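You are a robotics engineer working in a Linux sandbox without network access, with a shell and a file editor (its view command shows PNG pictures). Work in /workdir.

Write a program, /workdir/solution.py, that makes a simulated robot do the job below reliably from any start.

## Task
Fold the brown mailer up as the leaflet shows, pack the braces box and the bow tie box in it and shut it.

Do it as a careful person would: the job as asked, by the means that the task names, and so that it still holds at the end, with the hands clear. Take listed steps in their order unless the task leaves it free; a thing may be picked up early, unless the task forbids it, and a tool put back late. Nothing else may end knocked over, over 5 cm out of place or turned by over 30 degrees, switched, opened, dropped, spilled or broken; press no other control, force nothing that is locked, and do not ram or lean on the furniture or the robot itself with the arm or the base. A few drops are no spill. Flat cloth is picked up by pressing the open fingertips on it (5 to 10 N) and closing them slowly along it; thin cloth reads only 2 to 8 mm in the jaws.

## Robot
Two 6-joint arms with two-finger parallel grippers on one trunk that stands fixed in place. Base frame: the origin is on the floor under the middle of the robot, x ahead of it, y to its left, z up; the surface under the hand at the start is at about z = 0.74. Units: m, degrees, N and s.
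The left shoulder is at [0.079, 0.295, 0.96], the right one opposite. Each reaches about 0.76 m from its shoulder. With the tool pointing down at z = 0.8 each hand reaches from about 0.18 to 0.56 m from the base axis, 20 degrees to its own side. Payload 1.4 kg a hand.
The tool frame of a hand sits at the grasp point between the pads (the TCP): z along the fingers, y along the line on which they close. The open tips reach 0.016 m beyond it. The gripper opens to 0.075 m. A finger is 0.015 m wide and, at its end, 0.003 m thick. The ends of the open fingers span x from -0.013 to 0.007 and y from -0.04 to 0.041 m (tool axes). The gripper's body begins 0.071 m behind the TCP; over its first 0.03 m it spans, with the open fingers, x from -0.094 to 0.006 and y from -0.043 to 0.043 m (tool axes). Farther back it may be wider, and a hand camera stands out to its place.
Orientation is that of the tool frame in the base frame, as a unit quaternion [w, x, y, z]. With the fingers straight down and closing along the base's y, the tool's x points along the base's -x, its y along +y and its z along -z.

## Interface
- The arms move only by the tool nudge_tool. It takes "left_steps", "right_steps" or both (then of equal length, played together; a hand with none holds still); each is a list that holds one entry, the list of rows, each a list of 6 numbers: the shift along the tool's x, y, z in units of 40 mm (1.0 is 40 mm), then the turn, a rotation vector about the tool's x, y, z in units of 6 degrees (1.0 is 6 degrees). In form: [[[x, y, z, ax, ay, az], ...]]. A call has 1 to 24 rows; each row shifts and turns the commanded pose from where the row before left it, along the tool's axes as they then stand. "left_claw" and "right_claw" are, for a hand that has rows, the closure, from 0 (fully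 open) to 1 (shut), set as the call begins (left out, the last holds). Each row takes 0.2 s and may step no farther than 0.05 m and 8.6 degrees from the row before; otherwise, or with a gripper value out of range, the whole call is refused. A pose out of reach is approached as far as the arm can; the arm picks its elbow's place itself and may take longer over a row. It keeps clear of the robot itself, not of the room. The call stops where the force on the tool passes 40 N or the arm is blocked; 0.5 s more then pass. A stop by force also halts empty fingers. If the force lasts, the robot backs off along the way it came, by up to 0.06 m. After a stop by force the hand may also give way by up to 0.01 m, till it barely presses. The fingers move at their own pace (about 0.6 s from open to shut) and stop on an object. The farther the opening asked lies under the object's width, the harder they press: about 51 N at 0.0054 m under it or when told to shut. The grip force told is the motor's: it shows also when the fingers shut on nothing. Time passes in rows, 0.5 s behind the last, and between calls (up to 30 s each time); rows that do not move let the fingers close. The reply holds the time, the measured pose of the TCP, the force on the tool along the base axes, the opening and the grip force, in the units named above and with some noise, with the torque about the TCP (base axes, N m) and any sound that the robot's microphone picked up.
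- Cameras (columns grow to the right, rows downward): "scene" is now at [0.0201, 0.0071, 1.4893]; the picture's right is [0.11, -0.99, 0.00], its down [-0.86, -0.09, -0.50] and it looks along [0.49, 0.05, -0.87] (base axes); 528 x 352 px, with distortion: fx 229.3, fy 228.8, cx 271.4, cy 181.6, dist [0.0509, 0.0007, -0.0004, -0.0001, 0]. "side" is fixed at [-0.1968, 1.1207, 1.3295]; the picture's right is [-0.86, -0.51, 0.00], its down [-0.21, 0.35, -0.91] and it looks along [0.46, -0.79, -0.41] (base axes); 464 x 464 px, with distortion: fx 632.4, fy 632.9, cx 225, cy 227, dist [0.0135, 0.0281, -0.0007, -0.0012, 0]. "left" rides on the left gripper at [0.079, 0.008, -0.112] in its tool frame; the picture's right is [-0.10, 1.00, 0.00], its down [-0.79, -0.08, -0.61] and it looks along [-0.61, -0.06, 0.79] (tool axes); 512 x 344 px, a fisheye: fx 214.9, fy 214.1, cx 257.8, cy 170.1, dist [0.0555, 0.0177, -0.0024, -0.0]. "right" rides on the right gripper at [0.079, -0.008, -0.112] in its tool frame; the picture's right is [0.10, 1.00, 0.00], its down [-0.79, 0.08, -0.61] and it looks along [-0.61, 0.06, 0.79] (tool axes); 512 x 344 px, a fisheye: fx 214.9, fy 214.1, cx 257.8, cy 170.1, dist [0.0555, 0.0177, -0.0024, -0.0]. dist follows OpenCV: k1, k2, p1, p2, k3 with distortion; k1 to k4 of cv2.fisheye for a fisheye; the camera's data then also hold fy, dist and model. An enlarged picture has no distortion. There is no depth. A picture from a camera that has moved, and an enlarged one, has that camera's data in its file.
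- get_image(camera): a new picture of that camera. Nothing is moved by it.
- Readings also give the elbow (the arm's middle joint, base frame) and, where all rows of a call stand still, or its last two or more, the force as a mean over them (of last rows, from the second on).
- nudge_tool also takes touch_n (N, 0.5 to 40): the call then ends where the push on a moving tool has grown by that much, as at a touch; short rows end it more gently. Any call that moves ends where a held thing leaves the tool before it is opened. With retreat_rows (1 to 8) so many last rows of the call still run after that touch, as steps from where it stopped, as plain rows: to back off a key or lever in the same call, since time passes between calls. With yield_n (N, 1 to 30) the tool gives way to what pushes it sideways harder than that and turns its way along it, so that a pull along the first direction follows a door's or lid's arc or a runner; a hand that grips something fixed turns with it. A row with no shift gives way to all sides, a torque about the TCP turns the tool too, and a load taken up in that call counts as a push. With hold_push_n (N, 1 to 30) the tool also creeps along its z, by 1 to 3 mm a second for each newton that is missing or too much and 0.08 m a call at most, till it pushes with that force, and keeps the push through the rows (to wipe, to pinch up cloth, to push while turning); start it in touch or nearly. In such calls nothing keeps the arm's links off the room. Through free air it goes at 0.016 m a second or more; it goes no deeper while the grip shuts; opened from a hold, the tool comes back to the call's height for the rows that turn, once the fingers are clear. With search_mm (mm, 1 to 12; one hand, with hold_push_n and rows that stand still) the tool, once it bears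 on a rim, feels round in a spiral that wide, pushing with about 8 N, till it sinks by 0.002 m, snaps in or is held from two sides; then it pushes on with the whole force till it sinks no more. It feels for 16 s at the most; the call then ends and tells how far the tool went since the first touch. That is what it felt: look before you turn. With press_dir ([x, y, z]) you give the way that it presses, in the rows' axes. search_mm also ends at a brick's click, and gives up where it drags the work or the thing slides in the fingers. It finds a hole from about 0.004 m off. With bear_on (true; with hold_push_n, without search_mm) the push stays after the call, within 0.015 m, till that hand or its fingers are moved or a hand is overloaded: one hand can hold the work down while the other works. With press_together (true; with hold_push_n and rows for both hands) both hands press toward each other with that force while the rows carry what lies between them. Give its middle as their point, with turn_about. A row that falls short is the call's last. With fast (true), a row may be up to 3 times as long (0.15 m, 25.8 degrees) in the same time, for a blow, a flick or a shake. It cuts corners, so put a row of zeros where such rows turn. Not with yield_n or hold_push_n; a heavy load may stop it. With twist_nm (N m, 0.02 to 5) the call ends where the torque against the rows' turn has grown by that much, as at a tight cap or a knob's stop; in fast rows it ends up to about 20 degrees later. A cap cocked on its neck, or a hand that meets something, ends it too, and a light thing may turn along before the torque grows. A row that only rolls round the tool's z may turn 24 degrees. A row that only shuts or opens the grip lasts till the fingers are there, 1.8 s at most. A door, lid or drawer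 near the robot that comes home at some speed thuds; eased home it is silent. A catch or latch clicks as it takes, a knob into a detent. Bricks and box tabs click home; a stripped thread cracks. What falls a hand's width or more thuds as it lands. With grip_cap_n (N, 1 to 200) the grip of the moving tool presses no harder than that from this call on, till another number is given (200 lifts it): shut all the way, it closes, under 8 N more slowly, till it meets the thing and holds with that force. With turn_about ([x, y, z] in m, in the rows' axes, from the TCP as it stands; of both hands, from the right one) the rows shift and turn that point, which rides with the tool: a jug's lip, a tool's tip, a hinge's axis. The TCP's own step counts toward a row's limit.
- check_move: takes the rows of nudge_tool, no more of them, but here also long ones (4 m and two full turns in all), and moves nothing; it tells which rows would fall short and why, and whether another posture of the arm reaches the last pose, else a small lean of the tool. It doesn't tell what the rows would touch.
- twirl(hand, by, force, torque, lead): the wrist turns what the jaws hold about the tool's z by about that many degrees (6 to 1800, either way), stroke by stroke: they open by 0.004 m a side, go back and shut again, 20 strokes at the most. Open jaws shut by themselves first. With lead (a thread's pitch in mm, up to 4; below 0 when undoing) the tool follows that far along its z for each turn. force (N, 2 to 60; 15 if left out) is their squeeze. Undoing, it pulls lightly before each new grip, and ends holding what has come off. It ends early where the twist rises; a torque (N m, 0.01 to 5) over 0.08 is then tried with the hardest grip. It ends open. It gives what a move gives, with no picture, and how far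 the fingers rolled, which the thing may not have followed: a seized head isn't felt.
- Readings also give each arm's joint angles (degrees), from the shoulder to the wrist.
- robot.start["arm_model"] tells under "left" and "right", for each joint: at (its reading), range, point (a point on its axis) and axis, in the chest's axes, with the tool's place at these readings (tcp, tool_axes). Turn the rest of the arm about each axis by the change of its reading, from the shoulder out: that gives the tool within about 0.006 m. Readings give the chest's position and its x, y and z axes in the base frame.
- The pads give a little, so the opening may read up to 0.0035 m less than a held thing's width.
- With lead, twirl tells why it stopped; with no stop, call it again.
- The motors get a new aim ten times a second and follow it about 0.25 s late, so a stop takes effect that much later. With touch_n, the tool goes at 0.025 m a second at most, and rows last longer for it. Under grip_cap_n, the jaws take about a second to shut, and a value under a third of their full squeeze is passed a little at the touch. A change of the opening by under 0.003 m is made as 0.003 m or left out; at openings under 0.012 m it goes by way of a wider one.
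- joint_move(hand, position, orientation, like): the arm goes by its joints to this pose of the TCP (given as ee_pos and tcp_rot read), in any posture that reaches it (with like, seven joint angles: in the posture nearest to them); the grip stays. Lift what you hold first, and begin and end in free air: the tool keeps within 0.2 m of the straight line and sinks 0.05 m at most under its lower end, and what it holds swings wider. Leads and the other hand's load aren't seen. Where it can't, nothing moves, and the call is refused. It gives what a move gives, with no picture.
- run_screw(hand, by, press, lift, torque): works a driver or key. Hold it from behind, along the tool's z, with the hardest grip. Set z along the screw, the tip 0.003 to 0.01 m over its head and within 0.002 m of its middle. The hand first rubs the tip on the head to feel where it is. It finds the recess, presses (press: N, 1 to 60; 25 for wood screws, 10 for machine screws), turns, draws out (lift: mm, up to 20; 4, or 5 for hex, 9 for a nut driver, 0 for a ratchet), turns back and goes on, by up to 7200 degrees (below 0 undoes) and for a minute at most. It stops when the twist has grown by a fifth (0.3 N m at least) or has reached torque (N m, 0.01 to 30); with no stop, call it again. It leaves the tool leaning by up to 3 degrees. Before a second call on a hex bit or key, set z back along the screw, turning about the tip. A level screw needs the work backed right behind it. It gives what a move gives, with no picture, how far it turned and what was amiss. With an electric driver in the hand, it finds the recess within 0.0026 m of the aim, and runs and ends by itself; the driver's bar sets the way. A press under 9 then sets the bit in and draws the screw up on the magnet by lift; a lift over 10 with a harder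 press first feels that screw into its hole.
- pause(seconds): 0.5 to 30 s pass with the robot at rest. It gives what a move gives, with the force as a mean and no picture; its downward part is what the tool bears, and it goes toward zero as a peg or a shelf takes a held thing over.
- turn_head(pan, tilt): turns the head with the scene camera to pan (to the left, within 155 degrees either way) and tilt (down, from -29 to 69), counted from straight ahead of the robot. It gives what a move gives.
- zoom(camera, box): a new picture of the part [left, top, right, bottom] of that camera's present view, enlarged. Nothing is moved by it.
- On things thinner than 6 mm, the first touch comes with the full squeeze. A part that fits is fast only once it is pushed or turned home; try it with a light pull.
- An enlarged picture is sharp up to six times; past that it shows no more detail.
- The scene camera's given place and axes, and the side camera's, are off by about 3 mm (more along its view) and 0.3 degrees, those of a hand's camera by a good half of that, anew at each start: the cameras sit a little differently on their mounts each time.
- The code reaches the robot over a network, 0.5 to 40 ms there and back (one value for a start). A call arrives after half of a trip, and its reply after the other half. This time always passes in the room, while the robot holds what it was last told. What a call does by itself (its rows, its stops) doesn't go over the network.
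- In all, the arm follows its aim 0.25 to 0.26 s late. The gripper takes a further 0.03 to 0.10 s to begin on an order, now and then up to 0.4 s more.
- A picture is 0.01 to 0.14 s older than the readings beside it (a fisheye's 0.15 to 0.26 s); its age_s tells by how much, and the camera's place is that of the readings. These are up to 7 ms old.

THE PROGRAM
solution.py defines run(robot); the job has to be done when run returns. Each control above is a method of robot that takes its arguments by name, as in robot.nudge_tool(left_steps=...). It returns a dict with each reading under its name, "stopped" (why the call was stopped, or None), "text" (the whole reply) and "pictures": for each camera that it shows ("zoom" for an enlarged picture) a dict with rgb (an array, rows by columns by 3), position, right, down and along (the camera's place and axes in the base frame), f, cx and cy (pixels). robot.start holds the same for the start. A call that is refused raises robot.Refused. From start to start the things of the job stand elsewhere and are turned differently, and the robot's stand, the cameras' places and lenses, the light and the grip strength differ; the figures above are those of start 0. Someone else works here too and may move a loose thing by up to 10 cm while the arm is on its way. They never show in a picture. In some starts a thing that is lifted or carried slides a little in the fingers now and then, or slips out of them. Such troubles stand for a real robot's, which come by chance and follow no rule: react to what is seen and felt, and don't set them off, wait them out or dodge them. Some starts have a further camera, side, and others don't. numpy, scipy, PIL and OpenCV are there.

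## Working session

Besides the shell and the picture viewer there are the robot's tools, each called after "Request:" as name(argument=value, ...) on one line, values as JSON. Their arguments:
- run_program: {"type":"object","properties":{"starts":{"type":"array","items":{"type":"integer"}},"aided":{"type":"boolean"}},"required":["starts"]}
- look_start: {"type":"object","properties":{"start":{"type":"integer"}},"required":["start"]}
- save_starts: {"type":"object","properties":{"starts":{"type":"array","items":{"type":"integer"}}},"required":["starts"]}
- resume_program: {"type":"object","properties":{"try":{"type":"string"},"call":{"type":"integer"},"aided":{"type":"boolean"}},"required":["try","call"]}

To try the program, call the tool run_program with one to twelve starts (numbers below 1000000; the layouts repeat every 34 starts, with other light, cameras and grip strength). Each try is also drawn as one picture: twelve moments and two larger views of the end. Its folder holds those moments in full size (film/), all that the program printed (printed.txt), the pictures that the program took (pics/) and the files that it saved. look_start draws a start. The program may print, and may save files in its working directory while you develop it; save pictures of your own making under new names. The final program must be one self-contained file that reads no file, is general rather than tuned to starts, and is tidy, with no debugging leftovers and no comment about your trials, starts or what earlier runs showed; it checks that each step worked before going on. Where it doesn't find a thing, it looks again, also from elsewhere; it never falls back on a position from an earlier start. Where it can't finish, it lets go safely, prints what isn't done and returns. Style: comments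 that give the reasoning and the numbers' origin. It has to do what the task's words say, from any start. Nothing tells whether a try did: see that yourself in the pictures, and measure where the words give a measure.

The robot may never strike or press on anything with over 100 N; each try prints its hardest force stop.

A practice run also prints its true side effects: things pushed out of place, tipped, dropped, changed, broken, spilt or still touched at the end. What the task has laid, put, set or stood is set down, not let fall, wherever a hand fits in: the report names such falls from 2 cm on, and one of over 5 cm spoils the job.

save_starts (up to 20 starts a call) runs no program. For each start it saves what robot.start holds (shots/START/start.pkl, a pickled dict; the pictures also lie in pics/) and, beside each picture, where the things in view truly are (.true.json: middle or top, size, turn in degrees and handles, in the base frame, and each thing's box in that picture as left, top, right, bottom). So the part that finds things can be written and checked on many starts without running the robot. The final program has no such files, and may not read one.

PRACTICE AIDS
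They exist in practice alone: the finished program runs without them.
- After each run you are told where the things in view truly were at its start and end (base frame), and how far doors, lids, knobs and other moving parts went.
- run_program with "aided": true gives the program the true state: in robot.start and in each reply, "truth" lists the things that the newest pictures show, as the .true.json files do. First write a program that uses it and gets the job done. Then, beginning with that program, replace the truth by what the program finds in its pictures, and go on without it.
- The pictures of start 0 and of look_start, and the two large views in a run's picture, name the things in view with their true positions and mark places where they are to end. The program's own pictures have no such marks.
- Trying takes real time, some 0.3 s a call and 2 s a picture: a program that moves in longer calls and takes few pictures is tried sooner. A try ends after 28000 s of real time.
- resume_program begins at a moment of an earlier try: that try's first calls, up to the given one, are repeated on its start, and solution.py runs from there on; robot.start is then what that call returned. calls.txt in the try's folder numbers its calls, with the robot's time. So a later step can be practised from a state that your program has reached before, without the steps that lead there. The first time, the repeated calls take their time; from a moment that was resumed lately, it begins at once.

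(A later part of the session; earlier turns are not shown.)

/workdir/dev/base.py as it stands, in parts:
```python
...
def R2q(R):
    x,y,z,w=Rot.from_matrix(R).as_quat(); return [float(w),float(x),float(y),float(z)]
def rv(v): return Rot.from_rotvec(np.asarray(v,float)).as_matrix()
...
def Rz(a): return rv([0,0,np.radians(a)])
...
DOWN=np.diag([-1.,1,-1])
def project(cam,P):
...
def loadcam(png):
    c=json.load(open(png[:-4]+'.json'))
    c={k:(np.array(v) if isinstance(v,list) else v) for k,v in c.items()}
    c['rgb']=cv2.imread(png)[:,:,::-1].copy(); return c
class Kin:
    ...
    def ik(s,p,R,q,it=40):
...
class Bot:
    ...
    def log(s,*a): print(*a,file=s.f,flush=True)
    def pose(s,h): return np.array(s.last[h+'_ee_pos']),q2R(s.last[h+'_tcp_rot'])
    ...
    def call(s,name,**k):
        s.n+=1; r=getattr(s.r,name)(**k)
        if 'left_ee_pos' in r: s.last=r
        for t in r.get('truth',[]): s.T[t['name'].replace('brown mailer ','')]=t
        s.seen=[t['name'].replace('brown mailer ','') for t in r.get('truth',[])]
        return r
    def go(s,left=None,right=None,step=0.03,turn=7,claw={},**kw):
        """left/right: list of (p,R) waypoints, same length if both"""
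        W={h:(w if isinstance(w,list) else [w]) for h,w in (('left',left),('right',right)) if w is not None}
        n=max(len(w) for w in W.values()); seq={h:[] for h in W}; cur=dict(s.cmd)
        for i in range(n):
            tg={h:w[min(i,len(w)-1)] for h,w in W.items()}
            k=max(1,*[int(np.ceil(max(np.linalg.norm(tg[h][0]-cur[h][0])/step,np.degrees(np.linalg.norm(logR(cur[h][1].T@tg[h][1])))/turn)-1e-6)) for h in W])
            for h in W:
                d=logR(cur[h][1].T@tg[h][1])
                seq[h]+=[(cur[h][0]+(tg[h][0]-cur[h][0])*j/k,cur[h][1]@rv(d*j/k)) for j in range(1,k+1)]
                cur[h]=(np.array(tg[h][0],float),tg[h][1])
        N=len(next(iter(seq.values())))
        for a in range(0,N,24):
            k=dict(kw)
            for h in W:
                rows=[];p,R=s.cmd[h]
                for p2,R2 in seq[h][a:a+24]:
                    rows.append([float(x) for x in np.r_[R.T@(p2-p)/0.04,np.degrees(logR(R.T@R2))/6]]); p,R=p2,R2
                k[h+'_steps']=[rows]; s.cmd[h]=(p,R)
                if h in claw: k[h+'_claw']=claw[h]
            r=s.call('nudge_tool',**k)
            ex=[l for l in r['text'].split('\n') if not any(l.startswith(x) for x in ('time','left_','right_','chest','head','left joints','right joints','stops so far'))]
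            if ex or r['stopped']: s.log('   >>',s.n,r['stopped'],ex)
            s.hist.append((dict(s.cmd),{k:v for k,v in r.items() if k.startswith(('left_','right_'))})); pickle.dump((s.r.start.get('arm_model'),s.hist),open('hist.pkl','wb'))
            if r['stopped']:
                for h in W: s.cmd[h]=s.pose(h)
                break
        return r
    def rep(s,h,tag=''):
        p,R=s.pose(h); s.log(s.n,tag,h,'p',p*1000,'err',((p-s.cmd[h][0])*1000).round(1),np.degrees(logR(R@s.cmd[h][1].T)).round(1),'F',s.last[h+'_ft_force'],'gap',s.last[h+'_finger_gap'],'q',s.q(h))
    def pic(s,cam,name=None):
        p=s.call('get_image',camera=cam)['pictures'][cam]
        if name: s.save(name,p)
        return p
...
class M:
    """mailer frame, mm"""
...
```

```bash
cd /workdir; for r in 009 010 011 012; do echo == $r; cat runs/${r}_start2/solution.py | cut -c1-200; done | head -120
```

```text
== 009
import sys; sys.path.insert(0,'/workdir/dev')
from base import *
def run(robot):
    b=Bot(robot); m=M((0.448,-0.141),-81.6)
    b.call('turn_head',pan=-10,tilt=60)
    RR=frame(m.d(-0.45,0,-1),m.d(0,-1,0))
    b.go(right=tip(m.p(45,25,80),RR),claw={'right':1})
    b.go(right=[tip(m.p(45,25,10),RR)]*2)
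    b.go(right=[tip(m.p(45,25,-12),RR)]*2,step=0.005)
    b.zoomat('scene',m.p(0,0,20),0.22)
    A=lambda:[b.T[n]['now'] for n in ('front wall',)]+[b.T['brown mailer']['tilt'],m.inv(b.T['brown mailer']['centre']).round(0)]
    RL=frame(m.d(0.2,0.15,-1),m.d(-1,0,0)); off=(1,0,16)
    X=-45
    b.go(left=tip(m.p(X,-130,60),RL,off),claw={'left':1}); b.rep('left')
    b.go(left=[tip(m.p(X,-130,10),RL,off)]*2)
    b.go(left=[tip(m.p(X,-130,-2),RL,off)]*2,step=0.005)
    def arc(a,r): return m.p(X,-56.5-r*np.cos(np.radians(a)),r*np.sin(np.radians(a)))
    def step(a,r):
        b.go(left=[tip(arc(a,r),RL,off)]*2,step=0.005); b.log('L',a,r,m.inv(tipof(b,'left',off)).round(1),b.last['left_ft_force'],A())
    for a,r in ((-2,62),(-2,56),(5,56),(12,56),(20,56),(30,55),(40,54),(50,52),(60,52),(50,56),(35,60),(20,64),(10,75)): step(a,r)
    b.zoomat('scene',m.p(0,-50,20),0.12,'s0')
    b.call('pause',seconds=10); b.log('paused',A())
    for k,top in enumerate((90,110,130,150)):
        for a in range(20,top+1,15): step(a,50)
        step(top,50)
        b.zoomat('scene',m.p(0,-50,20),0.12,f's{k+1}a')
        for a in range(top-15,15,-15): step(a,50)
        b.zoomat('scene',m.p(0,-50,20),0.12,f's{k+1}b')
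        b.call('pause',seconds=10); b.log('paused',A())
== 010
import sys; sys.path.insert(0,'/workdir/dev')
from base import *
def run(robot):
    b=Bot(robot); m=M((0.448,-0.141),-81.6)
    b.call('turn_head',pan=-10,tilt=60)
    RR=frame(m.d(-0.45,0,-1),m.d(0,-1,0))
    b.go(right=tip(m.p(45,25,80),RR),claw={'right':1})
    b.go(right=[tip(m.p(45,25,10),RR)]*2)
    b.go(right=[tip(m.p(45,25,-12),RR)]*2,step=0.005)
    b.zoomat('scene',m.p(0,0,20),0.22)
    A=lambda:ang(b,'front wall','left front ear')+[b.T['brown mailer']['tilt']]
    RL=frame(m.d(0.1,0.2,-1),m.d(-1,0,0)); off=(1,0,16)
    X=-45
    b.go(left=tip(m.p(X,-128,60),RL,off),claw={'left':1})
    z0=touch(b,'left',m.p(X,-128,0),RL)-0.74; b.log('z0',z0)
    def arc(a,r): return m.p(X,-56.5-r*np.cos(np.radians(a)),r*np.sin(np.radians(a))+z0*1000)
    def step(a,r,v=False):
        b.go(left=[tip(arc(a,r),RL,off)]*2,step=0.005)
        if v: b.log('L',a,r,m.inv(tipof(b,'left',off)).round(1),b.last['left_ft_force'],A())
        return A()[0]
    for a,r in ((0,70),(0,62),(0,56),(0,52),(6,52),(12,52),(20,52),(30,52),(40,52),(50,50),(60,50),(50,56),(35,60),(20,64),(10,75)): step(a,r,True)
    b.call('pause',seconds=10); b.log('paused',A())
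    if A()[0]<5: return
    for k,top in enumerate((90,110,130,150)):
        b.log([(a,step(a,50)) for a in list(range(20,top,15))+[top]])
        b.zoomat('scene',m.p(0,-50,20),0.12,f's{k+1}a')
        b.log([(a,step(a,50)) for a in range(top-15,15,-15)])
        b.zoomat('scene',m.p(0,-50,20),0.12,f's{k+1}b')
        b.call('pause',seconds=10); b.log('paused',A())
== 011
import sys; sys.path.insert(0,'/workdir/dev')
from base import *
def run(robot):
    b=Bot(robot); m=M((0.448,-0.141),-81.6)
    b.call('turn_head',pan=-10,tilt=60)
    RR=frame(m.d(-0.45,0,-1),m.d(0,-1,0))
    b.go(right=tip(m.p(45,25,80),RR),claw={'right':1})
    b.go(right=[tip(m.p(45,25,10),RR)]*2)
    b.go(right=[tip(m.p(45,25,-12),RR)]*2,step=0.005)
    b.zoomat('scene',m.p(0,0,20),0.22)
    A=lambda:ang(b,'front wall','left front ear')+[b.T['brown mailer']['tilt']]
    RL=frame(m.d(0.1,0.2,-1),m.d(-1,0,0)); off=(1,0,16)
    X=-45
    b.go(left=tip(m.p(X,-128,60),RL,off),claw={'left':1})
    z0=touch(b,'left',m.p(X,-128,0),RL)-0.74; b.log('z0',z0)
    def arc(a,r): return m.p(X,-56.5-r*np.cos(np.radians(a)),r*np.sin(np.radians(a))+z0*1000)
    def step(a,r,v=False):
        b.go(left=[tip(arc(a,r),RL,off)]*2,step=0.005)
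        if v: b.log('L',a,r,m.inv(tipof(b,'left',off)).round(1),b.last['left_ft_force'],A())
        return A()[0]
    for a,r in ((0,70),(0,62),(0,56),(0,48),(0,42),(6,42),(12,42),(20,42),(30,42),(40,44),(50,46),(60,48),(50,56),(35,60),(20,64),(10,75)): step(a,r,True)
    b.call('pause',seconds=10); b.log('paused',A())
    if A()[0]<5: return
    for k,top in enumerate((90,110,130,150)):
        b.log([(a,step(a,50)) for a in list(range(20,top,15))+[top]])
        b.zoomat('scene',m.p(0,-50,20),0.12,f's{k+1}a')
        b.log([(a,step(a,50)) for a in range(top-15,15,-15)])
        b.zoomat('scene',m.p(0,-50,20),0.12,f's{k+1}b')
        b.call('pause',seconds=10); b.log('paused',A())
== 012
import sys; sys.path.insert(0,'/workdir/dev')
from base import *
def run(robot):
    b=Bot(robot); m=M((0.448,-0.141),-81.6)
    b.call('turn_head',pan=-10,tilt=60)
    RR=frame(m.d(-0.3,0,-1),m.d(0,-1,0))
    b.go(right=tip(m.p(45,0,80),RR),claw={'right':1})
    b.go(right=[tip(m.p(45,0,10),RR)]*2)
    b.go(right=[tip(m.p(45,0,-12),RR)]*2,step=0.005)
    b.zoomat('scene',m.p(-100,0,20),0.15)
    A=lambda:ang(b,'left outer wall','left wall top','left inner wall')+[b.T['brown mailer']['tilt']]
    RL=frame(m.d(0.15,0,-1),m.d(0,-1,0)); off=(1,0,16)
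    b.go(left=tip(m.p(-230,0,60),RL,off),claw={'left':1})
    z0=touch(b,'left',m.p(-230,0,0),RL)-0.74; b.log('z0',z0)
    def step(x,z,t=8,v=True):
        R=frame(m.d(np.sin(np.radians(t)),0,-np.cos(np.radians(t))),m.d(0,-1,0))
        b.go(left=[tip(m.p(x,0,z+z0*1000),R,off)]*2,step=0.005,turn=3)
        b.log('L',x,z,t,m.inv(tipof(b,'left',off)).round(1),b.last['left_ft_force'],A())
    for a in ((-220,0),(-208,0),(-208,6),(-208,12),(-206,22),(-202,35),(-196,48),(-188,58,20),(-175,62,35),(-160,62,45),(-140,62,50),(-120,62,50),(-100,62,50),(-80,62,50)): step(*a)
    b.zoomat('scene',m.p(-100,0,20),0.12,'s0')
    for a in ((-100,62,50),(-120,62,50),(-140,62,50),(-160,55,50),(-190,40,50),(-230,30,50)): step(*a)
    b.zoomat('scene',m.p(-100,0,20),0.12,'s1')
    b.call('pause',seconds=10); b.log('paused',A())
    b.call('pause',seconds=30); b.log('paused',A())
    for a in ((-160,45,50),(-120,55,50),(-90,55,50),(-70,50,50),(-55,42,50)): step(*a)
    b.zoomat('scene',m.p(-100,0,20),0.12,'s2')
    for a in ((-70,50,50),(-90,55,50),(-120,55,50),(-160,45,50),(-230,30,50)): step(*a)
    b.zoomat('scene',m.p(-100,0,20),0.12,'s3')
    b.call('pause',seconds=30); b.log('paused',A())
```

```bash
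cd /workdir; cat runs/011_start2/log.txt | cut -c1-200 | head -50
```

```text
z0 0.005763410606122621
L 0 70 [ -45.2 -128.9    6.2] [-1.7, 2.0, 0.1] [0, 0, 0]
L 0 62 [ -44.8 -120.6    6.2] [-0.9, 2.7, 1.2] [0, 0, 0]
L 0 56 [ -44.6 -117.6    5.8] [-3.1, 2.4, 0.7] [0, 0, 0]
L 0 48 [ -44.8 -117.     5.7] [-3.2, -3.2, 3.3] [0, 0, 0]
L 0 42 [ -46.5 -114.     5.3] [-5.8, 3.0, 2.1] [0, 0, 0]
L 6 42 [ -46.7 -113.5    7.9] [-5.1, 3.2, 0.0] [0, 0, 0]
L 12 42 [ -47.5 -102.4   11.1] [0.0, 1.4, -0.4] [0, 0, 0]
L 20 42 [-44.8 -99.3  16.6] [-0.2, -0.7, -1.0] [0, 0, 0]
L 30 42 [-44.2 -95.5  24.2] [-0.3, 0.6, -0.6] [0, 0, 0]
L 40 44 [-44.7 -93.   30.4] [-0.9, 0.2, -1.4] [0, 0, 0]
L 50 46 [-45.  -88.5  37.5] [0.2, -0.2, -0.9] [0, 0, 0]
L 60 48 [-43.8 -82.8  47.1] [-2.2, 2.1, 0.1] [0, 0, 0]
L 50 56 [-46.6 -93.9  45.9] [0.0, -0.2, -0.8] [0, 0, 0]
L 35 60 [ -46.8 -107.9   37.4] [3.1, -3.6, -0.6] [0, 0, 0]
L 20 64 [ -46.2 -118.1   25.7] [0.5, 0.4, -0.6] [0, 0, 0]
L 10 75 [ -46.5 -131.9   16. ] [0.6, -2.4, -1.1] [0, 0, 0]
paused [0, 0, 0]
```

```bash
cd /workdir; cat > solution.py <<'E'
import sys; sys.path.insert(0,'/workdir/dev')
from base import *
def run(robot):
    b=Bot(robot); rng=np.random.default_rng(1)
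    b.pic('scene'); 
    T={t['name']:t for t in robot.start['truth']}
    c=np.array(T['brown mailer']['centre'])
    home={h:b.pose(h) for h in ('left','right')}
    b.go(left=(np.array([0.3,0.42,1.0]),DOWN),right=(np.array([0.3,-0.42,1.0]),DOWN))
    b.pic('scene','scene')
    for h,sg in (('left',1),('right',-1)):
        K=Kin(robot.start['arm_model'][h]); n=0
        while n<36:
            p=c+np.r_[rng.uniform(-.12,.08),rng.uniform(-.12,.12)+sg*0.05,rng.uniform(0.06,0.16)]
            az=rng.uniform(0,360); tl=rng.uniform(0,55)
            R=rv(np.radians(tl)*np.r_[np.cos(np.radians(az)),np.sin(np.radians(az)),0])@Rz(rng.uniform(-130,130)-sg*40)@DOWN@Rz(180)@Rz(180)
            q,e=K.ik(p,R,[-sg*40,20,90,70,90,0])
            if e>1e-3 or (np.abs(q-K.rng.T)<6).any(): continue
            cp=p+R@np.array([0.079,0,-0.112]); al=R@np.array([-0.61,0,0.79])
            if al[2]>-0.5 or (p+R@np.array([-0.09,0,-0.06]))[2]<0.79: continue
            g=cp+al*(0.74-cp[2])/al[2]
            if np.linalg.norm(g-c)>0.14: continue
            try: r=b.call('joint_move',hand=h,position=[float(x) for x in p],orientation=R2q(R))
            except robot.Refused as ex: b.log('ref',ex); continue
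            b.call('pause',seconds=0.5)
            b.cmd[h]=(p,R); b.rep(h); b.pic(h,f'{h}{n:02d}'); n+=1
        b.call('joint_move',hand=h,position=[0.3,0.42*sg,1.0],orientation=R2q(DOWN))
    pickle.dump(robot.start['arm_model'],open('arm.pkl','wb'))
E
python3 -c "
import pickle;s=pickle.load(open('shots/2/start.pkl','rb'));print(s.keys());print(s['arm_model']);print({k:v for k,v in s['pictures']['left'].items() if k!='rgb'})"
```

```text
dict_keys(['stopped', 'text', 'time', 'left_ee_pos', 'left_tcp_rot', 'left_ft_force', 'left_moment', 'left_finger_gap', 'left_finger_force', 'left_joint angles', 'left_elbow', 'right_ee_pos', 'right_tcp_rot', 'right_ft_force', 'right_moment', 'right_finger_gap', 'right_finger_force', 'right_joint angles', 'right_elbow', 'chest position', 'chest axes', 'head pan, tilt', 'pictures', 'arm_model'])
{'left': {'at': [-19.11, 6.16, 0.0, 104.6, 69.42, 90.43, -18.84], 'range': [[-148.0, 173.0], [-88.0, 118.0], [0.0, 0.0], [2.0, 175.0], [-88.0, 88.0], [2.0, 178.0], [-118.0, 118.0]], 'point': [[0.06, 0.3, -0.0409], [0.0789, 0.3065, 0.0], [0.0789, 0.3065, 0.0], [0.1057, 0.3158, 0.2625], [0.3422, 0.3978, 0.2318], [0.3793, 0.4107, 0.1576], [0.3418, 0.3979, 0.1225]], 'axis': [[0.0, 0.0, -1.0], [-0.3275, 0.9449, 0.0], [0.0, 0.0, 0.0], [-0.3275, 0.9449, 0.0], [-0.3275, 0.9449, 0.0], [0.9449, 0.3275, -0.003], [0.0053, -0.0061, 1.0]], 'slides': [False, False, False, False, False, False, False], 'tcp': [0.2971, 0.3985, -0.0083], 'tool_axes': [[-1.0, -0.0047, 0.0052], [-0.0047, 1.0, 0.0061], [-0.0053, 0.0061, -1.0]]}, 'right': {'at': [-50.87, 23.32, 0.0, 82.37, 73.94, 90.32, -50.53], 'range': [[-148.0, 173.0], [-88.0, 118.0], [0.0, 0.0], [2.0, 175.0], [-88.0, 88.0], [2.0, 178.0], [-118.0, 118.0]], 'point': [[0.06, -0.3, -0.0409], [0.0726, -0.3155, 0.0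], [0.0726, -0.3155, 0.0], [0.1386, -0.3966, 0.2424], [0.2977, -0.5921, 0.234], [0.3229, -0.6231, 0.1602], [0.298, -0.5928, 0.1247]], 'axis': [[0.0, 0.0, 1.0], [0.7757, 0.6311, 0.0], [0.0, 0.0, 0.0], [0.7757, 0.6311, 0.0], [0.7757, 0.6311, 0.0], [-0.6311, 0.7757, -0.0064], [-0.0003, -0.0085, -1.0]], 'slides': [False, False, False, False, False, False, False], 'tcp': [0.2539, -0.5937, -0.0063], 'tool_axes': [[-1.0, 0.0059, 0.0002], [0.0059, 0.9999, -0.0085], [-0.0003, -0.0085, -1.0]]}}
{'position': array([0.2196, 0.405 , 1.0647]), 'right': array([0.0949, 0.9955, 0.0043]), 'down': array([ 0.7908, -0.078 ,  0.6071]), 'along': array([ 0.6047, -0.0542, -0.7946]), 'f': 214.9, 'cx': 257.8, 'cy': 170.1, 'fy': 214.1, 'dist': array([ 0.0555,  0.0177, -0.0024, -0.    ]), 'model': 'fisheye', 'age_s': 0.214}
```

Request:
run_program(starts=[2,33,20], aided=true)

```text
start 2: the program ran to its end; ended at 167 s after 221 calls; force stops 0; side effects: none; picture: runs/015_start2/film.png
truly, at the start (base frame, m): brown mailer middle [0.448, -0.141, 0.741], turned -82.0 degrees; braces box middle [0.497, -0.549, 0.749], turned -20.0 degrees; brown mailer inside top [0.452, -0.141, 0.743], turned -82.0 degrees; bow tie box middle [0.565, 0.263, 0.749], turned -151.0 degrees; brown mailer right inner wall middle [0.476, -0.33, 0.741], turned to 0.0 degrees (shut 90.0, open 0.0); brown mailer right front ear middle [0.38, -0.268, 0.741], turned to -0.0 degrees (shut 90.0, open 0.0); brown mailer right wall top middle [0.471, -0.298, 0.741], turned to 0.0 degrees (shut 90.0, open 0.0); brown mailer left inner wall middle [0.42, 0.048, 0.741], turned to 0.0 degrees (shut 90.0, open 0.0); brown mailer right outer wall middle [0.466, -0.264, 0.741], turned to -0.0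 degrees (shut 90.0, open 0.0)
truly, at the end (base frame, m): brown mailer middle [0.448, -0.141, 0.741], turned -82.0 degrees; braces box middle [0.497, -0.549, 0.749], turned -20.0 degrees; brown mailer inside top [0.452, -0.141, 0.743], turned -82.0 degrees; bow tie box middle [0.565, 0.263, 0.749], turned -151.0 degrees; brown mailer right front ear middle [0.38, -0.268, 0.741], turned to -0.0 degrees (shut 90.0, open 0.0); brown mailer right inner wall middle [0.476, -0.33, 0.741], turned to 0.0 degrees (shut 90.0, open 0.0); brown mailer right wall top middle [0.471, -0.298, 0.741], turned to 0.0 degrees (shut 90.0, open 0.0); brown mailer right outer wall middle [0.466, -0.264, 0.741], turned to -0.0 degrees (shut 90.0, open 0.0); brown mailer front wall middle [0.362, -0.154, 0.741], turned to 0.0 degrees (shut 90.0, open 0.0); brown mailer right back ear middle [0.55, -0.243, 0.741], turned to 0.0 degrees (shut 90.0, open 0.0)
truly, parts that move: brown mailer right inner wall turns from 90 (shut) to 0 (open) degrees: 0 at the start, 0 to 0 on the way, 0 at the end; brown mailer right front ear turns from 90 (shut) to 0 (open) degrees: -0 at the start, -0 to -0 on the way, -0 at the end; brown mailer right wall top turns from 90 (shut) to 0 (open) degrees: 0 at the start, 0 to 0 on the way, 0 at the end; brown mailer left inner wall turns from 90 (shut) to 0 (open) degrees: 0 at the start, 0 to 0 on the way, 0 at the end; brown mailer right outer wall turns from 90 (shut) to 0 (open) degrees: -0 at the start, -0 to -0 on the way, -0 at the end; brown mailer front wall turns from 90 (shut) to 0 (open) degrees: 0 at the start, 0 to 0 on the way, 0 at the end; brown mailer right back ear turns from 90 (shut) to 0 (open) degrees: 0 at the start, 0 to 0 on the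 way, 0 at the end; brown mailer left outer wall turns from 90 (shut) to 0 (open) degrees: -0 at the start, -0 to -0 on the way, -0 at the end

start 33: the program ran to its end; ended at 178 s after 223 calls; force stops 0; side effects: none; picture: runs/015_start33/film.png
truly, at the start (base frame, m): brown mailer middle [0.35, -0.066, 0.741], turned -94.0 degrees; braces box middle [0.349, -0.449, 0.749], turned 81.0 degrees; brown mailer inside top [0.354, -0.066, 0.743], turned -94.0 degrees; bow tie box middle [0.418, 0.261, 0.749], turned -157.0 degrees; brown mailer right inner wall middle [0.336, -0.256, 0.741], turned to 0.0 degrees (shut 90.0, open 0.0); brown mailer left wall top middle [0.362, 0.092, 0.741], turned to 0.0 degrees (shut 90.0, open 0.0); brown mailer left outer wall middle [0.359, 0.058, 0.741], turned to -0.0 degrees (shut 90.0, open 0.0); brown mailer left front ear middle [0.273, 0.055, 0.741], turned to -0.0 degrees (shut 90.0, open 0.0); brown mailer right wall top middle [0.338, -0.223, 0.741], turned to 0.0 degrees (shut 90.0, open 0.0); brown mailer left inner wall middle [0.364, 0.125, 0.741], turned to 0.0 degrees (shut 90.0, open 0.0); brown mailer right outer wall middle [0.341, -0.189, 0.741], turned to -0.0 degrees (shut 90.0, open 0.0); brown mailer right back ear middle [0.427, -0.187, 0.741], turned to 0.0 degrees (shut 90.0, open 0.0); brown mailer left back ear middle [0.444, 0.042, 0.741], turned to 0.0 degrees (shut 90.0, open 0.0); brown mailer right front ear middle [0.256, -0.174, 0.741], turned to -0.0 degrees (shut 90.0, open 0.0); brown mailer front wall middle [0.263, -0.059, 0.741], turned to -0.0 degrees (shut 90.0, open 0.0); brown mailer back wall middle [0.437, -0.072, 0.741], turned to -0.0 degrees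 (shut 90.0, open 0.0)
truly, at the end (base frame, m): brown mailer middle [0.35, -0.066, 0.741], turned -94.0 degrees; braces box middle [0.349, -0.449, 0.749], turned 81.0 degrees; brown mailer inside top [0.354, -0.066, 0.743], turned -94.0 degrees; bow tie box middle [0.418, 0.261, 0.749], turned -157.0 degrees; brown mailer right inner wall middle [0.336, -0.256, 0.741], turned to 0.0 degrees (shut 90.0, open 0.0); brown mailer right wall top middle [0.338, -0.223, 0.741], turned to 0.0 degrees (shut 90.0, open 0.0); brown mailer right outer wall middle [0.341, -0.189, 0.741], turned to -0.0 degrees (shut 90.0, open 0.0); brown mailer right front ear middle [0.256, -0.174, 0.741], turned to -0.0 degrees (shut 90.0, open 0.0); brown mailer right back ear middle [0.427, -0.187, 0.741], turned to 0.0 degrees (shut 90.0, open 0.0); brown mailer left inner wall middle [0.364, 0.125, 0.741], turned to 0.0 degrees (shut 90.0, open 0.0); brown mailer right lid wing middle [0.515, -0.183, 0.741], turned to 0.0 degrees (shut 90.0, open 0.0); brown mailer left wall top middle [0.362, 0.092, 0.741], turned to 0.0 degrees (shut 90.0, open 0.0); brown mailer front wall middle [0.263, -0.059, 0.741], turned to -0.0 degrees (shut 90.0, open 0.0)
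truly, parts that move: brown mailer right inner wall turns from 90 (shut) to 0 (open) degrees: 0 at the start, 0 to 0 on the way, 0 at the end; brown mailer left wall top turns from 90 (shut) to 0 (open) degrees: 0 at the start, 0 to 0 on the way, 0 at the end; brown mailer left outer wall turns from 90 (shut) to 0 (open) degrees: -0 at the start, -0 to -0 on the way, -0 at the end; brown mailer left front ear turns from 90 (shut) to 0 (open) degrees: -0 at the start, -0 to -0 on the way, -0 at the end; brown mailer right wall top turns from 90 (shut) to 0 (open) degrees: 0 at the start, 0 to 0 on the way, 0 at the end; brown mailer left inner wall turns from 90 (shut) to 0 (open) degrees: 0 at the start, 0 to 0 on the way, 0 at the end; brown mailer right outer wall turns from 90 (shut) to 0 (open) degrees: -0 at the start, -0 to -0 on the way, -0 at the end; brown mailer right back ear turns from 90 (shut) to 0 (open) degrees: 0 at the start, 0 to 0 on the way, 0 at the end

start 20: the program ran to its end; ended at 173 s after 221 calls; force stops 0; side effects: none; picture: runs/015_start20/film.png
truly, at the start (base frame, m): brown mailer middle [0.427, 0.084, 0.741], turned -65.0 degrees; braces box middle [0.435, -0.225, 0.749], turned -173.0 degrees; brown mailer inside top [0.431, 0.086, 0.743], turned -65.0 degrees; bow tie box middle [0.479, 0.365, 0.749], turned 11.0 degrees; brown mailer left inner wall middle [0.347, 0.257, 0.741], turned to 0.0 degrees (shut 90.0, open 0.0); brown mailer left wall top middle [0.361, 0.227, 0.741], turned to 0.0 degrees (shut 90.0, open 0.0); brown mailer left outer wall middle [0.375, 0.196, 0.741], turned to -0.0 degrees (shut 90.0, open 0.0); brown mailer left back ear middle [0.456, 0.224, 0.741], turned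 to 0.0 degrees (shut 90.0, open 0.0); brown mailer left front ear middle [0.301, 0.152, 0.741], turned to -0.0 degrees (shut 90.0, open 0.0); brown mailer left lid wing middle [0.54, 0.251, 0.741], turned to 0.0 degrees (shut 90.0, open 0.0); brown mailer front wall middle [0.348, 0.047, 0.741], turned to 0.0 degrees (shut 90.0, open 0.0); brown mailer right front ear middle [0.397, -0.056, 0.741], turned to -0.0 degrees (shut 90.0, open 0.0); brown mailer back wall middle [0.506, 0.121, 0.741], turned to -0.0 degrees (shut 90.0, open 0.0); brown mailer lid middle [0.583, 0.156, 0.741], turned to -0.0 degrees (shut 90.0, open 0.0); brown mailer right outer wall middle [0.479, -0.029, 0.741], turned to -0.0 degrees (shut 90.0, open 0.0); brown mailer right wall top middle [0.493, -0.059, 0.741], turned to 0.0 degrees (shut 90.0, open 0.0)
truly, at the end (base frame, m): brown mailer middle [0.427, 0.084, 0.741], turned -65.0 degrees; braces box middle [0.435, -0.225, 0.749], turned -173.0 degrees; brown mailer inside top [0.431, 0.086, 0.743], turned -65.0 degrees; bow tie box middle [0.479, 0.365, 0.749], turned 11.0 degrees; brown mailer left inner wall middle [0.347, 0.257, 0.741], turned to 0.0 degrees (shut 90.0, open 0.0); brown mailer left wall top middle [0.361, 0.227, 0.741], turned to 0.0 degrees (shut 90.0, open 0.0); brown mailer left outer wall middle [0.375, 0.196, 0.741], turned to -0.0 degrees (shut 90.0, open 0.0); brown mailer left back ear middle [0.456, 0.224, 0.741], turned to 0.0 degrees (shut 90.0, open 0.0); brown mailer left front ear middle [0.301, 0.152, 0.741], turned to -0.0 degrees (shut 90.0, open 0.0); brown mailer left lid wing middle [0.54, 0.251, 0.741], turned to 0.0 degrees (shut 90.0, open 0.0); brown mailer back wall middle [0.506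, 0.121, 0.741], turned to -0.0 degrees (shut 90.0, open 0.0)
truly, parts that move: brown mailer left inner wall turns from 90 (shut) to 0 (open) degrees: 0 at the start, 0 to 0 on the way, 0 at the end; brown mailer left wall top turns from 90 (shut) to 0 (open) degrees: 0 at the start, 0 to 0 on the way, 0 at the end; brown mailer left outer wall turns from 90 (shut) to 0 (open) degrees: -0 at the start, -0 to -0 on the way, -0 at the end; brown mailer left back ear turns from 90 (shut) to 0 (open) degrees: 0 at the start, 0 to 0 on the way, 0 at the end; brown mailer left front ear turns from 90 (shut) to 0 (open) degrees: -0 at the start, -0 to -0 on the way, -0 at the end; brown mailer left lid wing turns from 90 (shut) to 0 (open) degrees: 0 at the start, 0 to 0 on the way, 0 at the end; brown mailer front wall turns from 90 (shut) to 0 (open) degrees: 0 at the start, 0 to 0 on the way, 0 at the end; brown mailer right front ear turns from 90 (shut) to 0 (open) degrees: -0 at the start, -0 to -0 on the way, -0 at the end
```

```bash
cd /workdir; cat > dev/vis.py <<'E'
from base import *
from scipy.ndimage import map_coordinates
# right half of the outline, front to back (mm)
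HALF=[(11,-116.8),(89.8,-116.8),(89.8,-114.8),(116,-113),(141,-98.5),(141,-62.5),(137.5,-58.8),None,(141,-57.7),(154.3,-57.7),None,(154.3,-54),(218,-50.5),(218,-42),None,(218,-16),(218,16),None,(218,42),(218,50.5),(154.3,54),None,(154.3,57.7),(141,57.7),None,
 (137.5,58.8),(141,62.5),(141,98.5),(116,113),(91,114.8),None,(95,122),(110,132),(122,146),(133,165),(133,201),(82,219),(82,227),None,(77,228),(77,258),None,(55,280),(0,280)]
def segs():
    S=[]
    for a,b in zip(HALF,HALF[1:]):
        if a and b: S+=[(a,b),((-b[0],b[1]),(-a[0],a[1]))]
    for sx in (1,-1):
        for y0,y1 in ((17.7,41.2),(-41.2,-17.7)):
            x0,x1=sorted((84*sx,88*sx)); S+=[((x0,y0),(x0,y1)),((x1,y1),(x1,y0))]
    return np.array(S,float)
SEG=segs()
def samples(step=4,S=None):
    P=[];N=[];I=[]
    for i,(a,b) in enumerate(SEG if S is None else S):
        L=np.linalg.norm(b-a)
        if L<5: continue
        d=(b-a)/L
        for t in np.linspace(2,L-2,max(2,int(L/step))): P.append(a+d*t); N.append([d[1],-d[0]]); I.append(i)
    return np.array(P),np.array(N),np.array(I)
def moved(cam,x):
    c=dict(cam); R=rv(x[3:6]); c['position']=cam['position']+x[:3]
    for k in ('right','down','along'): c[k]=R@cam[k]
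    return c
def camR(c):
    U,_,V=np.linalg.svd(np.c_[c['right'],c['down'],c['along']]); return U@V
def cardness(rgb):
    f=cv2.GaussianBlur(rgb.astype(np.float32),(0,0),0.7)+2
    return f[...,1],f[...,1]/f[...,0],f[...,2]/f[...,0]
def edge_search(ch,uv,n,rng):
    G,gr,br=ch; t=np.arange(-rng-3,rng+3.01,0.5)
    X=uv[:,None,:]+n[:,None,:]*t[None,:,None]; co=[X[...,1],X[...,0]]
    g,a,b=[map_coordinates(c,co,order=1,mode='nearest') for c in (G,gr,br)]
    card=(a>0.68)&(a<0.97)&(b<0.8)&(b>0.35)
    d=np.zeros_like(g); d[:,2:-2]=(g[:,:-4]-g[:,4:])/(g[:,:-4]+10)
    ok=np.zeros_like(card); ok[:,6:-6]=card[:,:-12]&card[:,2:-10]&((a[:,12:]<0.66)|(a[:,10:-2]<0.66)|(g[:,10:-2]<0.55*g[:,2:-10]))
    red=np.flip(np.cumsum(np.flip(a<0.62,1),1),1)>0
    s=np.where(ok&red,d,0)*np.exp(-0.5*(t/rng)**2*0.5); k=s.argmax(1); i=np.arange(len(k)); k=np.clip(k,3,len(t)-4)
    dd=lambda j:g[i,k+j-1]-g[i,k+j+1]
    w=np.maximum(np.array([dd(j) for j in (-2,-1,0,1,2)]),0)**2; off=(w*np.arange(-2,3)[:,None]).sum(0)/(w.sum(0)+1e-9)
    H,W=G.shape; good=(s.max(1)>0.1)&(uv[:,0]>4)&(uv[:,0]<W-5)&(uv[:,1]>4)&(uv[:,1]<H-5)
    return t[k]+0.5*off,good
def fit_cam(cam,m,rngs=(24,16,10,6,4,3,3),x0=None,ret=False):
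    P2,N2,I=samples(); P=m.c+(np.c_[P2,np.full(len(P2),3.)]/1000)@m.R.T; T=np.c_[-N2[:,1],N2[:,0],0*N2[:,0]]@m.R.T
    ch=cardness(cam['rgb']); x=np.zeros(6) if x0 is None else x0.copy()
    for rng in rngs:
        c=moved(cam,x); uv=project(c,P); t=project(c,P+T*0.001)-uv; t/=np.linalg.norm(t,axis=1)[:,None]; n=np.c_[-t[:,1],t[:,0]]
        off,good=edge_search(ch,uv,n,rng); good&=(P-c['position'])@c['along']>0.02; tg=uv+n*off[:,None]
        if good.sum()<20: return None
        for it in range(4):
            f=lambda x:((project(moved(cam,x),P[good])-tg[good])*n[good]).sum(1)
            r=f(x); J=np.array([(f(x+1e-5*e)-r)/1e-5 for e in np.eye(6)]).T
            w=1/(1+(r/(0.15*rng*(2 if it<2 else 1)))**2); Pr=np.diag([1/0.01**2]*3+[1/0.06**2]*3)*0.15*rng
            Hh=J.T@(J*w[:,None]); x=x-np.linalg.solve(Hh+Pr,J.T@(w*r)+Pr@x)
    r=f(x); inl=np.abs(r)<1
    out=dict(x=x,n=int(inl.sum()),ng=int(good.sum()),rms=float(np.sqrt((r[inl]**2).mean())),H=Hh,cam=moved(cam,x),uv=uv,tg=tg,good=good,r=r,I=I[good],n2=n[good],P=P[good],P2=P2[good],N2=N2[good])
    return out
def truth_M(things):
    piv={'right wall top':(154.3,0),'left wall top':(-154.3,0),'right inner wall':(161.1,0),'left inner wall':(-161.1,0),'left outer wall':(-93.3,0),'right outer wall':(93.3,0),'front wall':(0,-56.5),'back wall':(0,56.5),'lid':(0,117.5),'tuck flap':(0,227.2),'left front ear':(-89.8,-87.8),'right front ear':(89.8,-87.8),'left back ear':(-89.8,87.8),'right back ear':(89.8,87.8)}
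    A=[(0,0)];B=[things['brown mailer']['centre'][:2]]
    for n,p in piv.items():
        if n in things: A.append(p);B.append(things[n]['pivot'][:2])
    A=np.array(A)@[1,1j]/1000;B=np.array(B)@[1,1j]; z=((B-B.mean())*np.conj(A-A.mean())).sum(); z/=abs(z); c=B.mean()-z*A.mean()
    return M((c.real,c.imag),np.degrees(np.angle(z)))
E
cat > dev/c1.py <<'E'
from vis import *
import glob,sys
res={}
for s in (2,33,20):
    d=f'/workdir/runs/015_start{s}'; th={}
    fs=sorted(glob.glob(d+'/left??.png'))+sorted(glob.glob(d+'/right??.png'))
    for f in fs: th.update(json.load(open(f[:-4]+'.json'))['truth'])
    m=truth_M(th); print(s,m.c,m.yaw); ims=[]
    for f in fs:
        cam=loadcam(f); best=None
        for k in range(7):
            x0=np.zeros(6)
            if k: x0[3+(k-1)//2]=0.05*(-1)**k
            o=fit_cam(cam,m,x0=x0)
            if o and (best is None or o['n']>best['n']): best=o
            if best and best['n']>0.85*best['ng'] and best['n']>120: break
        o=best; h='left' if 'left' in f.split('/')[-1] else 'right'
        if o is None: continue
        res[(s,f.split('/')[-1][:-4])]=(o,cam['read'],{k:v for k,v in cam.items() if k!='rgb'}); o['cam'].pop('rgb')
        p=np.array(cam['read'][h+'_ee_pos']); x=o['x']; dp=cam['position']+x[:3]+rv(x[3:])@(p-cam['position'])-p
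        if s==2 and int(f[-6:-4])<8: print(f[-10:],o['n'],o['ng'],round(o['rms'],2),(dp*1000).round(1),np.degrees(x[3:]).round(1))
        im=cam['rgb'][:,:,::-1].copy()
        for u in o['uv'][::2]:
            if abs(u).max()<2000: cv2.circle(im,tuple(int(round(v)) for v in u),1,(0,255,0),-1)
        ims.append(im)
    if s==2: cv2.imwrite('/workdir/v/m.png',np.vstack([np.hstack(ims[i:i+3]) for i in (0,3,40)]))
pickle.dump(res,open('/workdir/dev/pnp.pkl','wb'))
E
cd dev; time python3 c1.py
```

```text
2 [ 0.4483 -0.1414  0.74  ] -81.60084543193732
left00.png 199 200 0.22 [-1.  -2.1 -5.3] [-0.9  0.9  0.8]
left01.png 218 222 0.22 [ -2.3   2.5 -11.5] [-0.8  1.4  0.2]
left02.png 206 212 0.23 [ 1.1 -0.6 -3. ] [-0.9  0.8  1. ]
left03.png 163 163 0.2 [ -2.6   3.  -10.6] [-0.3  1.6  0.5]
left04.png 160 160 0.19 [-2.1  0.5 -9. ] [-0.4  1.1  0.5]
left05.png 228 235 0.26 [-3.7  1.5 -8.2] [-1.3  1.1  1. ]
left06.png 239 242 0.22 [ 2.6  0.8 -4.6] [-0.5  0.8  0.7]
left07.png 245 249 0.23 [ 2.   1.8 -5.8] [-0.4  1.1  0.2]
ight00.png 226 226 0.23 [ 3.9 -4.5 -3.9] [-3.  -0.4 -0.3]
ight01.png 194 195 0.2 [ 3.7 -1.8 -3.6] [-1.9  0.6 -1.8]
ight02.png 200 200 0.25 [ 2.5  1.4 -1.4] [-2.9  0.1 -0.3]
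ight03.png 173 173 0.2 [1.1 3.9 2.1] [-2.3 -1.6  0.2]
ight04.png 106 106 0.17 [1.7 4.8 3.1] [-1.9 -1.6  0. ]
ight05.png 197 197 0.18 [2.9 5.5 2. ] [-1.4 -2.6  1.1]
ight06.png 188 189 0.21 [ 0.3  4.4 -0.2] [-2.4  0.3 -0.5]
ight07.png 236 236 0.2 [-5.8  0.4 -2.5] [-1.3 -0.2 -1.4]
33 [ 0.3498 -0.066   0.74  ] -94.26643075544122
20 [0.4269 0.0839 0.74  ] -65.16665285964974
real	0m9.659s
user	0m9.486s
sys	0m0.240s
```

View /workdir/v/m.png

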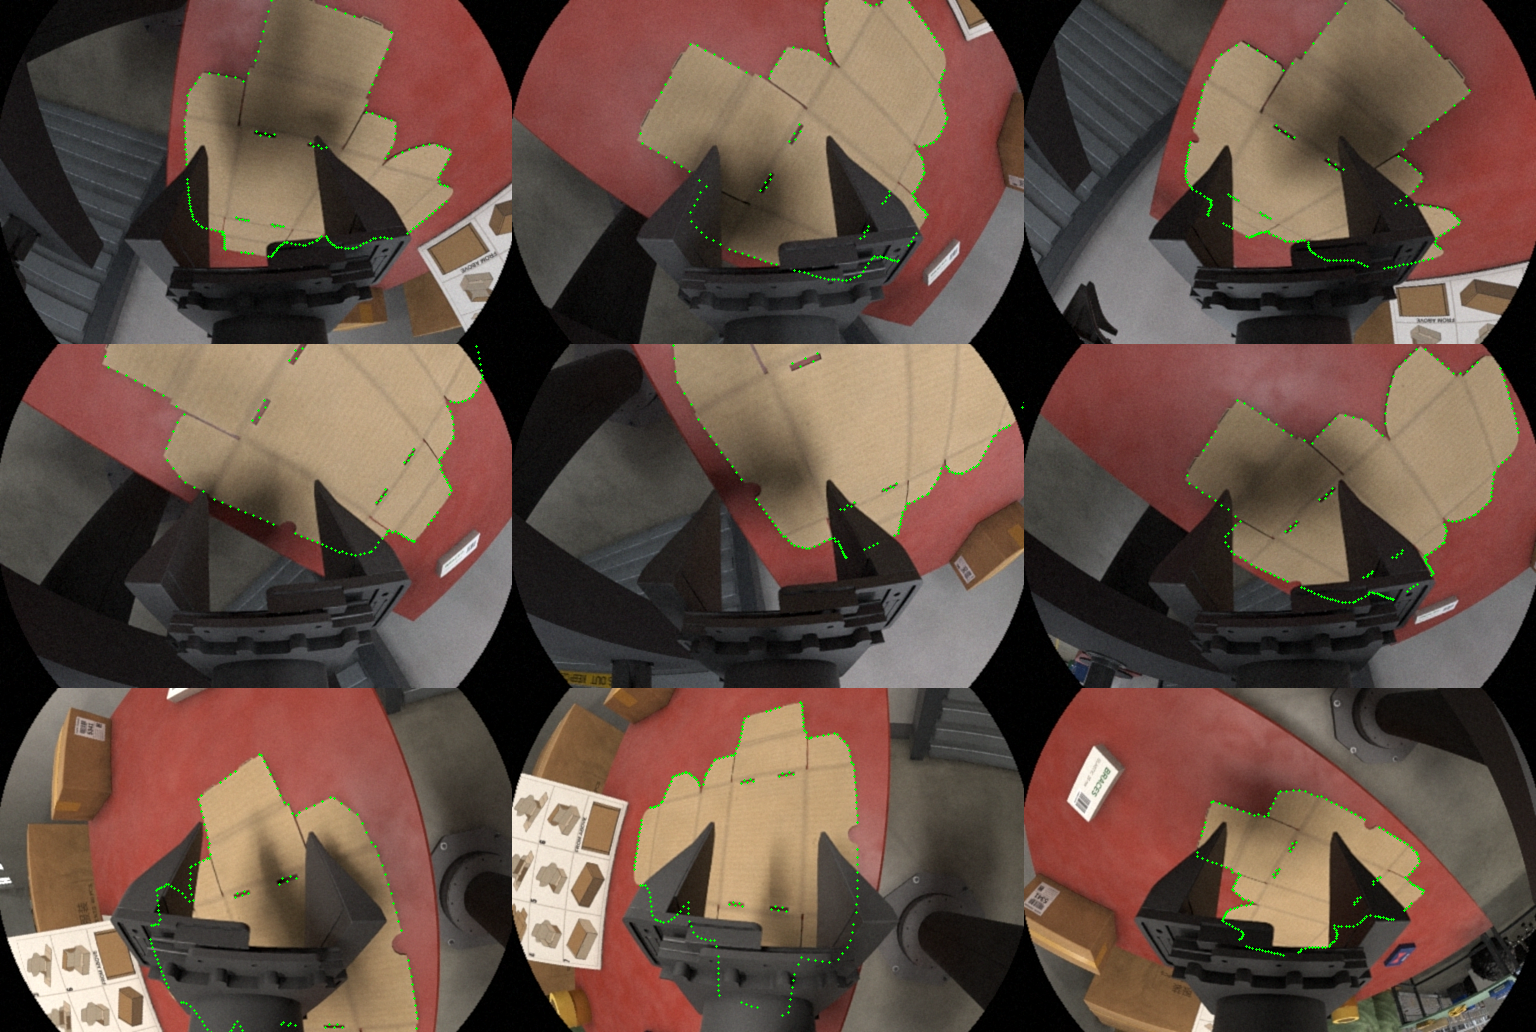

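```bash
cd /workdir/dev; cat > c2.py <<'E'
from vis import *
res=pickle.load(open('pnp.pkl','rb'))
def grav(K,q):
    p,R,A,P=K.fk(q,True)
    # point masses: upper arm, forearm, wrist, gripper
    pts=[((P[1]+P[2])/2,1.4,1),((P[2]+P[3])/2,1.0,2),((P[3]+P[4])/2,0.45,3),((P[4]+P[5])/2,0.4,4),(p+R@np.array([-0.035,0,-0.1]),0.75,5)]
    t=np.zeros(6)
    for c,m,l in pts:
        for j in range(l+1): t[j]+=A[j]@np.cross(c-P[j],[0,0,-9.81*m])
    return t
D={}
for s in (2,33,20):
    am=pickle.load(open(f'/workdir/runs/015_start{s}/arm.pkl','rb'))
    for h in ('left','right'):
        K=Kin(am[h]); L=[]
        for (ss,n),(o,rd,cam) in res.items():
            if ss!=s or not n.startswith(h) or o['n']<100 or o['n']<0.85*o['ng']: continue
            q=np.array(rd[h+'_joint angles'])[Kin.J]; p,R,A,P=K.fk(q,True); c=cam['position']
            J=np.vstack([np.cross(A,c-P).T,A.T]); Cm=np.zeros((6,6)); Cm[:3,:3]=R; Cm[3:,3:]=R
            L.append((q,J,Cm,o['x'],o['H'],grav(K,q),p,c,np.array(rd[h+'_ee_pos'])-p))
        D[s,h]=L
def fit(L,feat,pr):
    Hs=np.diag(1/np.array(pr)**2); g=0; Js=[]
    for l in L:
        F=feat(l); W=np.linalg.inv(np.linalg.inv(l[4])*0.5**2+np.diag([2e-4]*3+[1e-3]*3)**2); Hs=Hs+F.T@W@F; g=g+F.T@W@l[3]; Js.append(F)
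    th=np.linalg.solve(Hs,g); r=np.array([l[3]-F@th for l,F in zip(L,Js)])
    tipr=np.array([x[:3]+np.cross(x[3:],l[6]-l[7]) for x,l in zip(r,L)])
    return th,tipr,r
if __name__=='__main__':
  for k,L in D.items():
    print(k,len(L),'fk err',np.abs([l[8] for l in L]).max(0)*1000)
    for name,feat,pr in (('off',lambda l:np.c_[l[1],l[2]],[.05]*6+[.002]*3+[.004]*3),
        ('off+flex',lambda l:np.c_[l[1],l[2],(l[1]*l[5])[:,1:]],[.05]*6+[.002]*3+[.004]*3+[.02]*5),
        ('off+flex+bl',lambda l:np.c_[l[1],l[2],(l[1]*l[5])[:,1:],(l[1]*np.tanh(l[5]/0.1))[:,3:]],[.05]*6+[.002]*3+[.004]*3+[.02]*5+[.02]*3)):
        th,t,r=fit(L,feat,pr)
        print('  ',name,'tip rms',(t.std(0)*1000).round(2),'rot',np.degrees(r[:,3:].std(0)).round(2),'off',np.degrees(th[:6]).round(2),'cam',(th[6:9]*1000).round(1),np.degrees(th[9:12]).round(2),np.degrees(th[12:]).round(2))
E
python3 c2.py
```

```text
(2, 'left') 36 fk err [0.4388 0.5301 0.7058]
   off tip rms [0.73 0.83 0.97] rot [0.17 0.13 0.17] off [-0.69  0.13  0.95 -0.72 -1.48  0.18] cam [-2.7 -1.5  1.8] [-0.15 -0.23 -0.02] []
   off+flex tip rms [0.62 0.78 0.94] rot [0.14 0.1  0.16] off [-0.69 -0.49  0.04 -0.83 -1.47  0.17] cam [-2.9 -1.5  3.1] [-0.12 -0.08 -0.03] [ 0.03  0.21  0.3   0.97 -1.65]
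   off+flex+bl tip rms [0.61 0.78 0.92] rot [0.14 0.1  0.16] off [-0.69 -0.51  0.18 -0.9  -1.46  0.18] cam [-2.9 -1.5  3.1] [-0.11 -0.06 -0.02] [ 0.03  0.18  0.23  0.63 -0.24  0.1   0.1  -0.18]
(2, 'right') 36 fk err [0.606  0.5551 0.6881]
   off tip rms [1.45 1.54 1.13] rot [0.14 0.21 0.1 ] off [ 0.97  0.62 -0.67  0.76  2.74  1.3 ] cam [-2.6  2.1 -0.2] [-0.12 -0.25  0.05] []
   off+flex tip rms [0.95 1.44 0.61] rot [0.15 0.17 0.1 ] off [ 0.96  1.09 -1.33  0.73  2.71  1.31] cam [-2.4  2.2  0.5] [-0.11 -0.22  0.02] [-0.06  0.13  0.56 -0.31  0.26]
   off+flex+bl tip rms [0.9  1.44 0.63] rot [0.15 0.17 0.1 ] off [ 0.96  1.1  -1.29  0.71  2.7   1.3 ] cam [-2.4  2.2  0.4] [-0.12 -0.2   0.02] [-0.06  0.12  0.43 -0.74  0.07  0.09  0.12  0.01]
(33, 'left') 35 fk err [0.5102 0.6088 0.4831]
   off tip rms [1.34 2.1  1.49] rot [0.45 0.33 0.21] off [ 1.83 -1.56  2.98 -4.8   2.97  5.53] cam [-0.2 -0.  -0.8] [ 0.12 -0.5  -0.13] []
   off+flex tip rms [1.32 1.71 0.94] rot [0.55 0.23 0.21] off [ 1.81 -3.16  1.97 -4.7   2.99  5.53] cam [-0.5 -0.1  1. ] [ 0.27 -0.3  -0.08] [ 0.12  0.23  0.44  1.37 -2.29]
   off+flex+bl tip rms [1.33 1.71 0.94] rot [0.55 0.23 0.21] off [ 1.81 -3.16  2.02 -4.71  2.99  5.53] cam [-0.5 -0.2  1. ] [ 0.27 -0.29 -0.08] [ 0.12  0.22  0.4   1.01 -0.23  0.03  0.1  -0.28]
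(33, 'right') 34 fk err [0.4604 0.3899 0.6009]
   off tip rms [0.98 1.11 0.9 ] rot [0.16 0.19 0.14] off [-0.44  0.33  0.19 -0.43 -0.28  0.17] cam [-3.   2.   1.5] [ 0.02 -0.19 -0.07] []
   off+flex tip rms [0.63 1.   0.82] rot [0.16 0.11 0.14] off [-0.43 -0.12 -0.33 -0.33 -0.25  0.18] cam [-3.2  1.9  2.5] [-0.03 -0.11 -0.06] [ 0.03  0.11  0.63  0.25 -0.86]
   off+flex+bl tip rms [0.6  0.99 0.83] rot [0.15 0.09 0.14] off [-0.42 -0.17 -0.34 -0.34 -0.25  0.18] cam [-3.1  2.   2.5] [-0.05 -0.09 -0.06] [ 0.04  0.11  0.47 -0.48 -0.13  0.09  0.24 -0.15]
(20, 'left') 36 fk err [0.6097 0.7825 0.621 ]
   off tip rms [1.21 1.54 0.87] rot [0.18 0.2  0.12] off [ 0.15  0.62 -0.68  0.72  1.74  1.73] cam [-0.4 -0.3  1.6] [ 0.04 -0.23 -0.02] []
   off+flex tip rms [0.76 1.44 0.7 ] rot [0.22 0.14 0.12] off [ 0.12  0.55 -0.95  0.72  1.72  1.71] cam [-0.4 -0.3  2.4] [ 0.03 -0.17 -0.01] [-0.01  0.05  0.78  0.09 -0.11]
   off+flex+bl tip rms [0.69 1.46 0.71] rot [0.21 0.13 0.12] off [ 0.12  0.55 -0.85  0.71  1.7   1.71] cam [-0.4 -0.3  2.4] [ 0.02 -0.14 -0.01] [-0.01  0.02  0.52 -0.62 -0.08  0.13  0.23 -0.02]
(20, 'right') 36 fk err [0.6378 0.5407 0.5652]
   off tip rms [0.84 1.08 1.09] rot [0.16 0.14 0.13] off [ 0.    0.93 -0.47  0.26  0.95 -0.04] cam [-2.8  2.8  3.2] [-0.1  -0.09 -0.01] []
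   off+flex tip rms [0.68 0.9  1.05] rot [0.14 0.1  0.13] off [-0.    0.83 -1.55  0.02  0.94 -0.03] cam [-3.   2.6  4.1] [-0.12  0.03 -0.02] [-0.01  0.25  0.5   0.39  0.8 ]
   off+flex+bl tip rms [0.68 0.89 1.03] rot [0.14 0.1  0.13] off [ 0.    0.83 -1.52 -0.02  0.94 -0.03] cam [-2.9  2.6  4. ] [-0.13  0.08 -0.02] [-0.01  0.24  0.51 -0.37  0.1   0.03  0.25  0.05]
```

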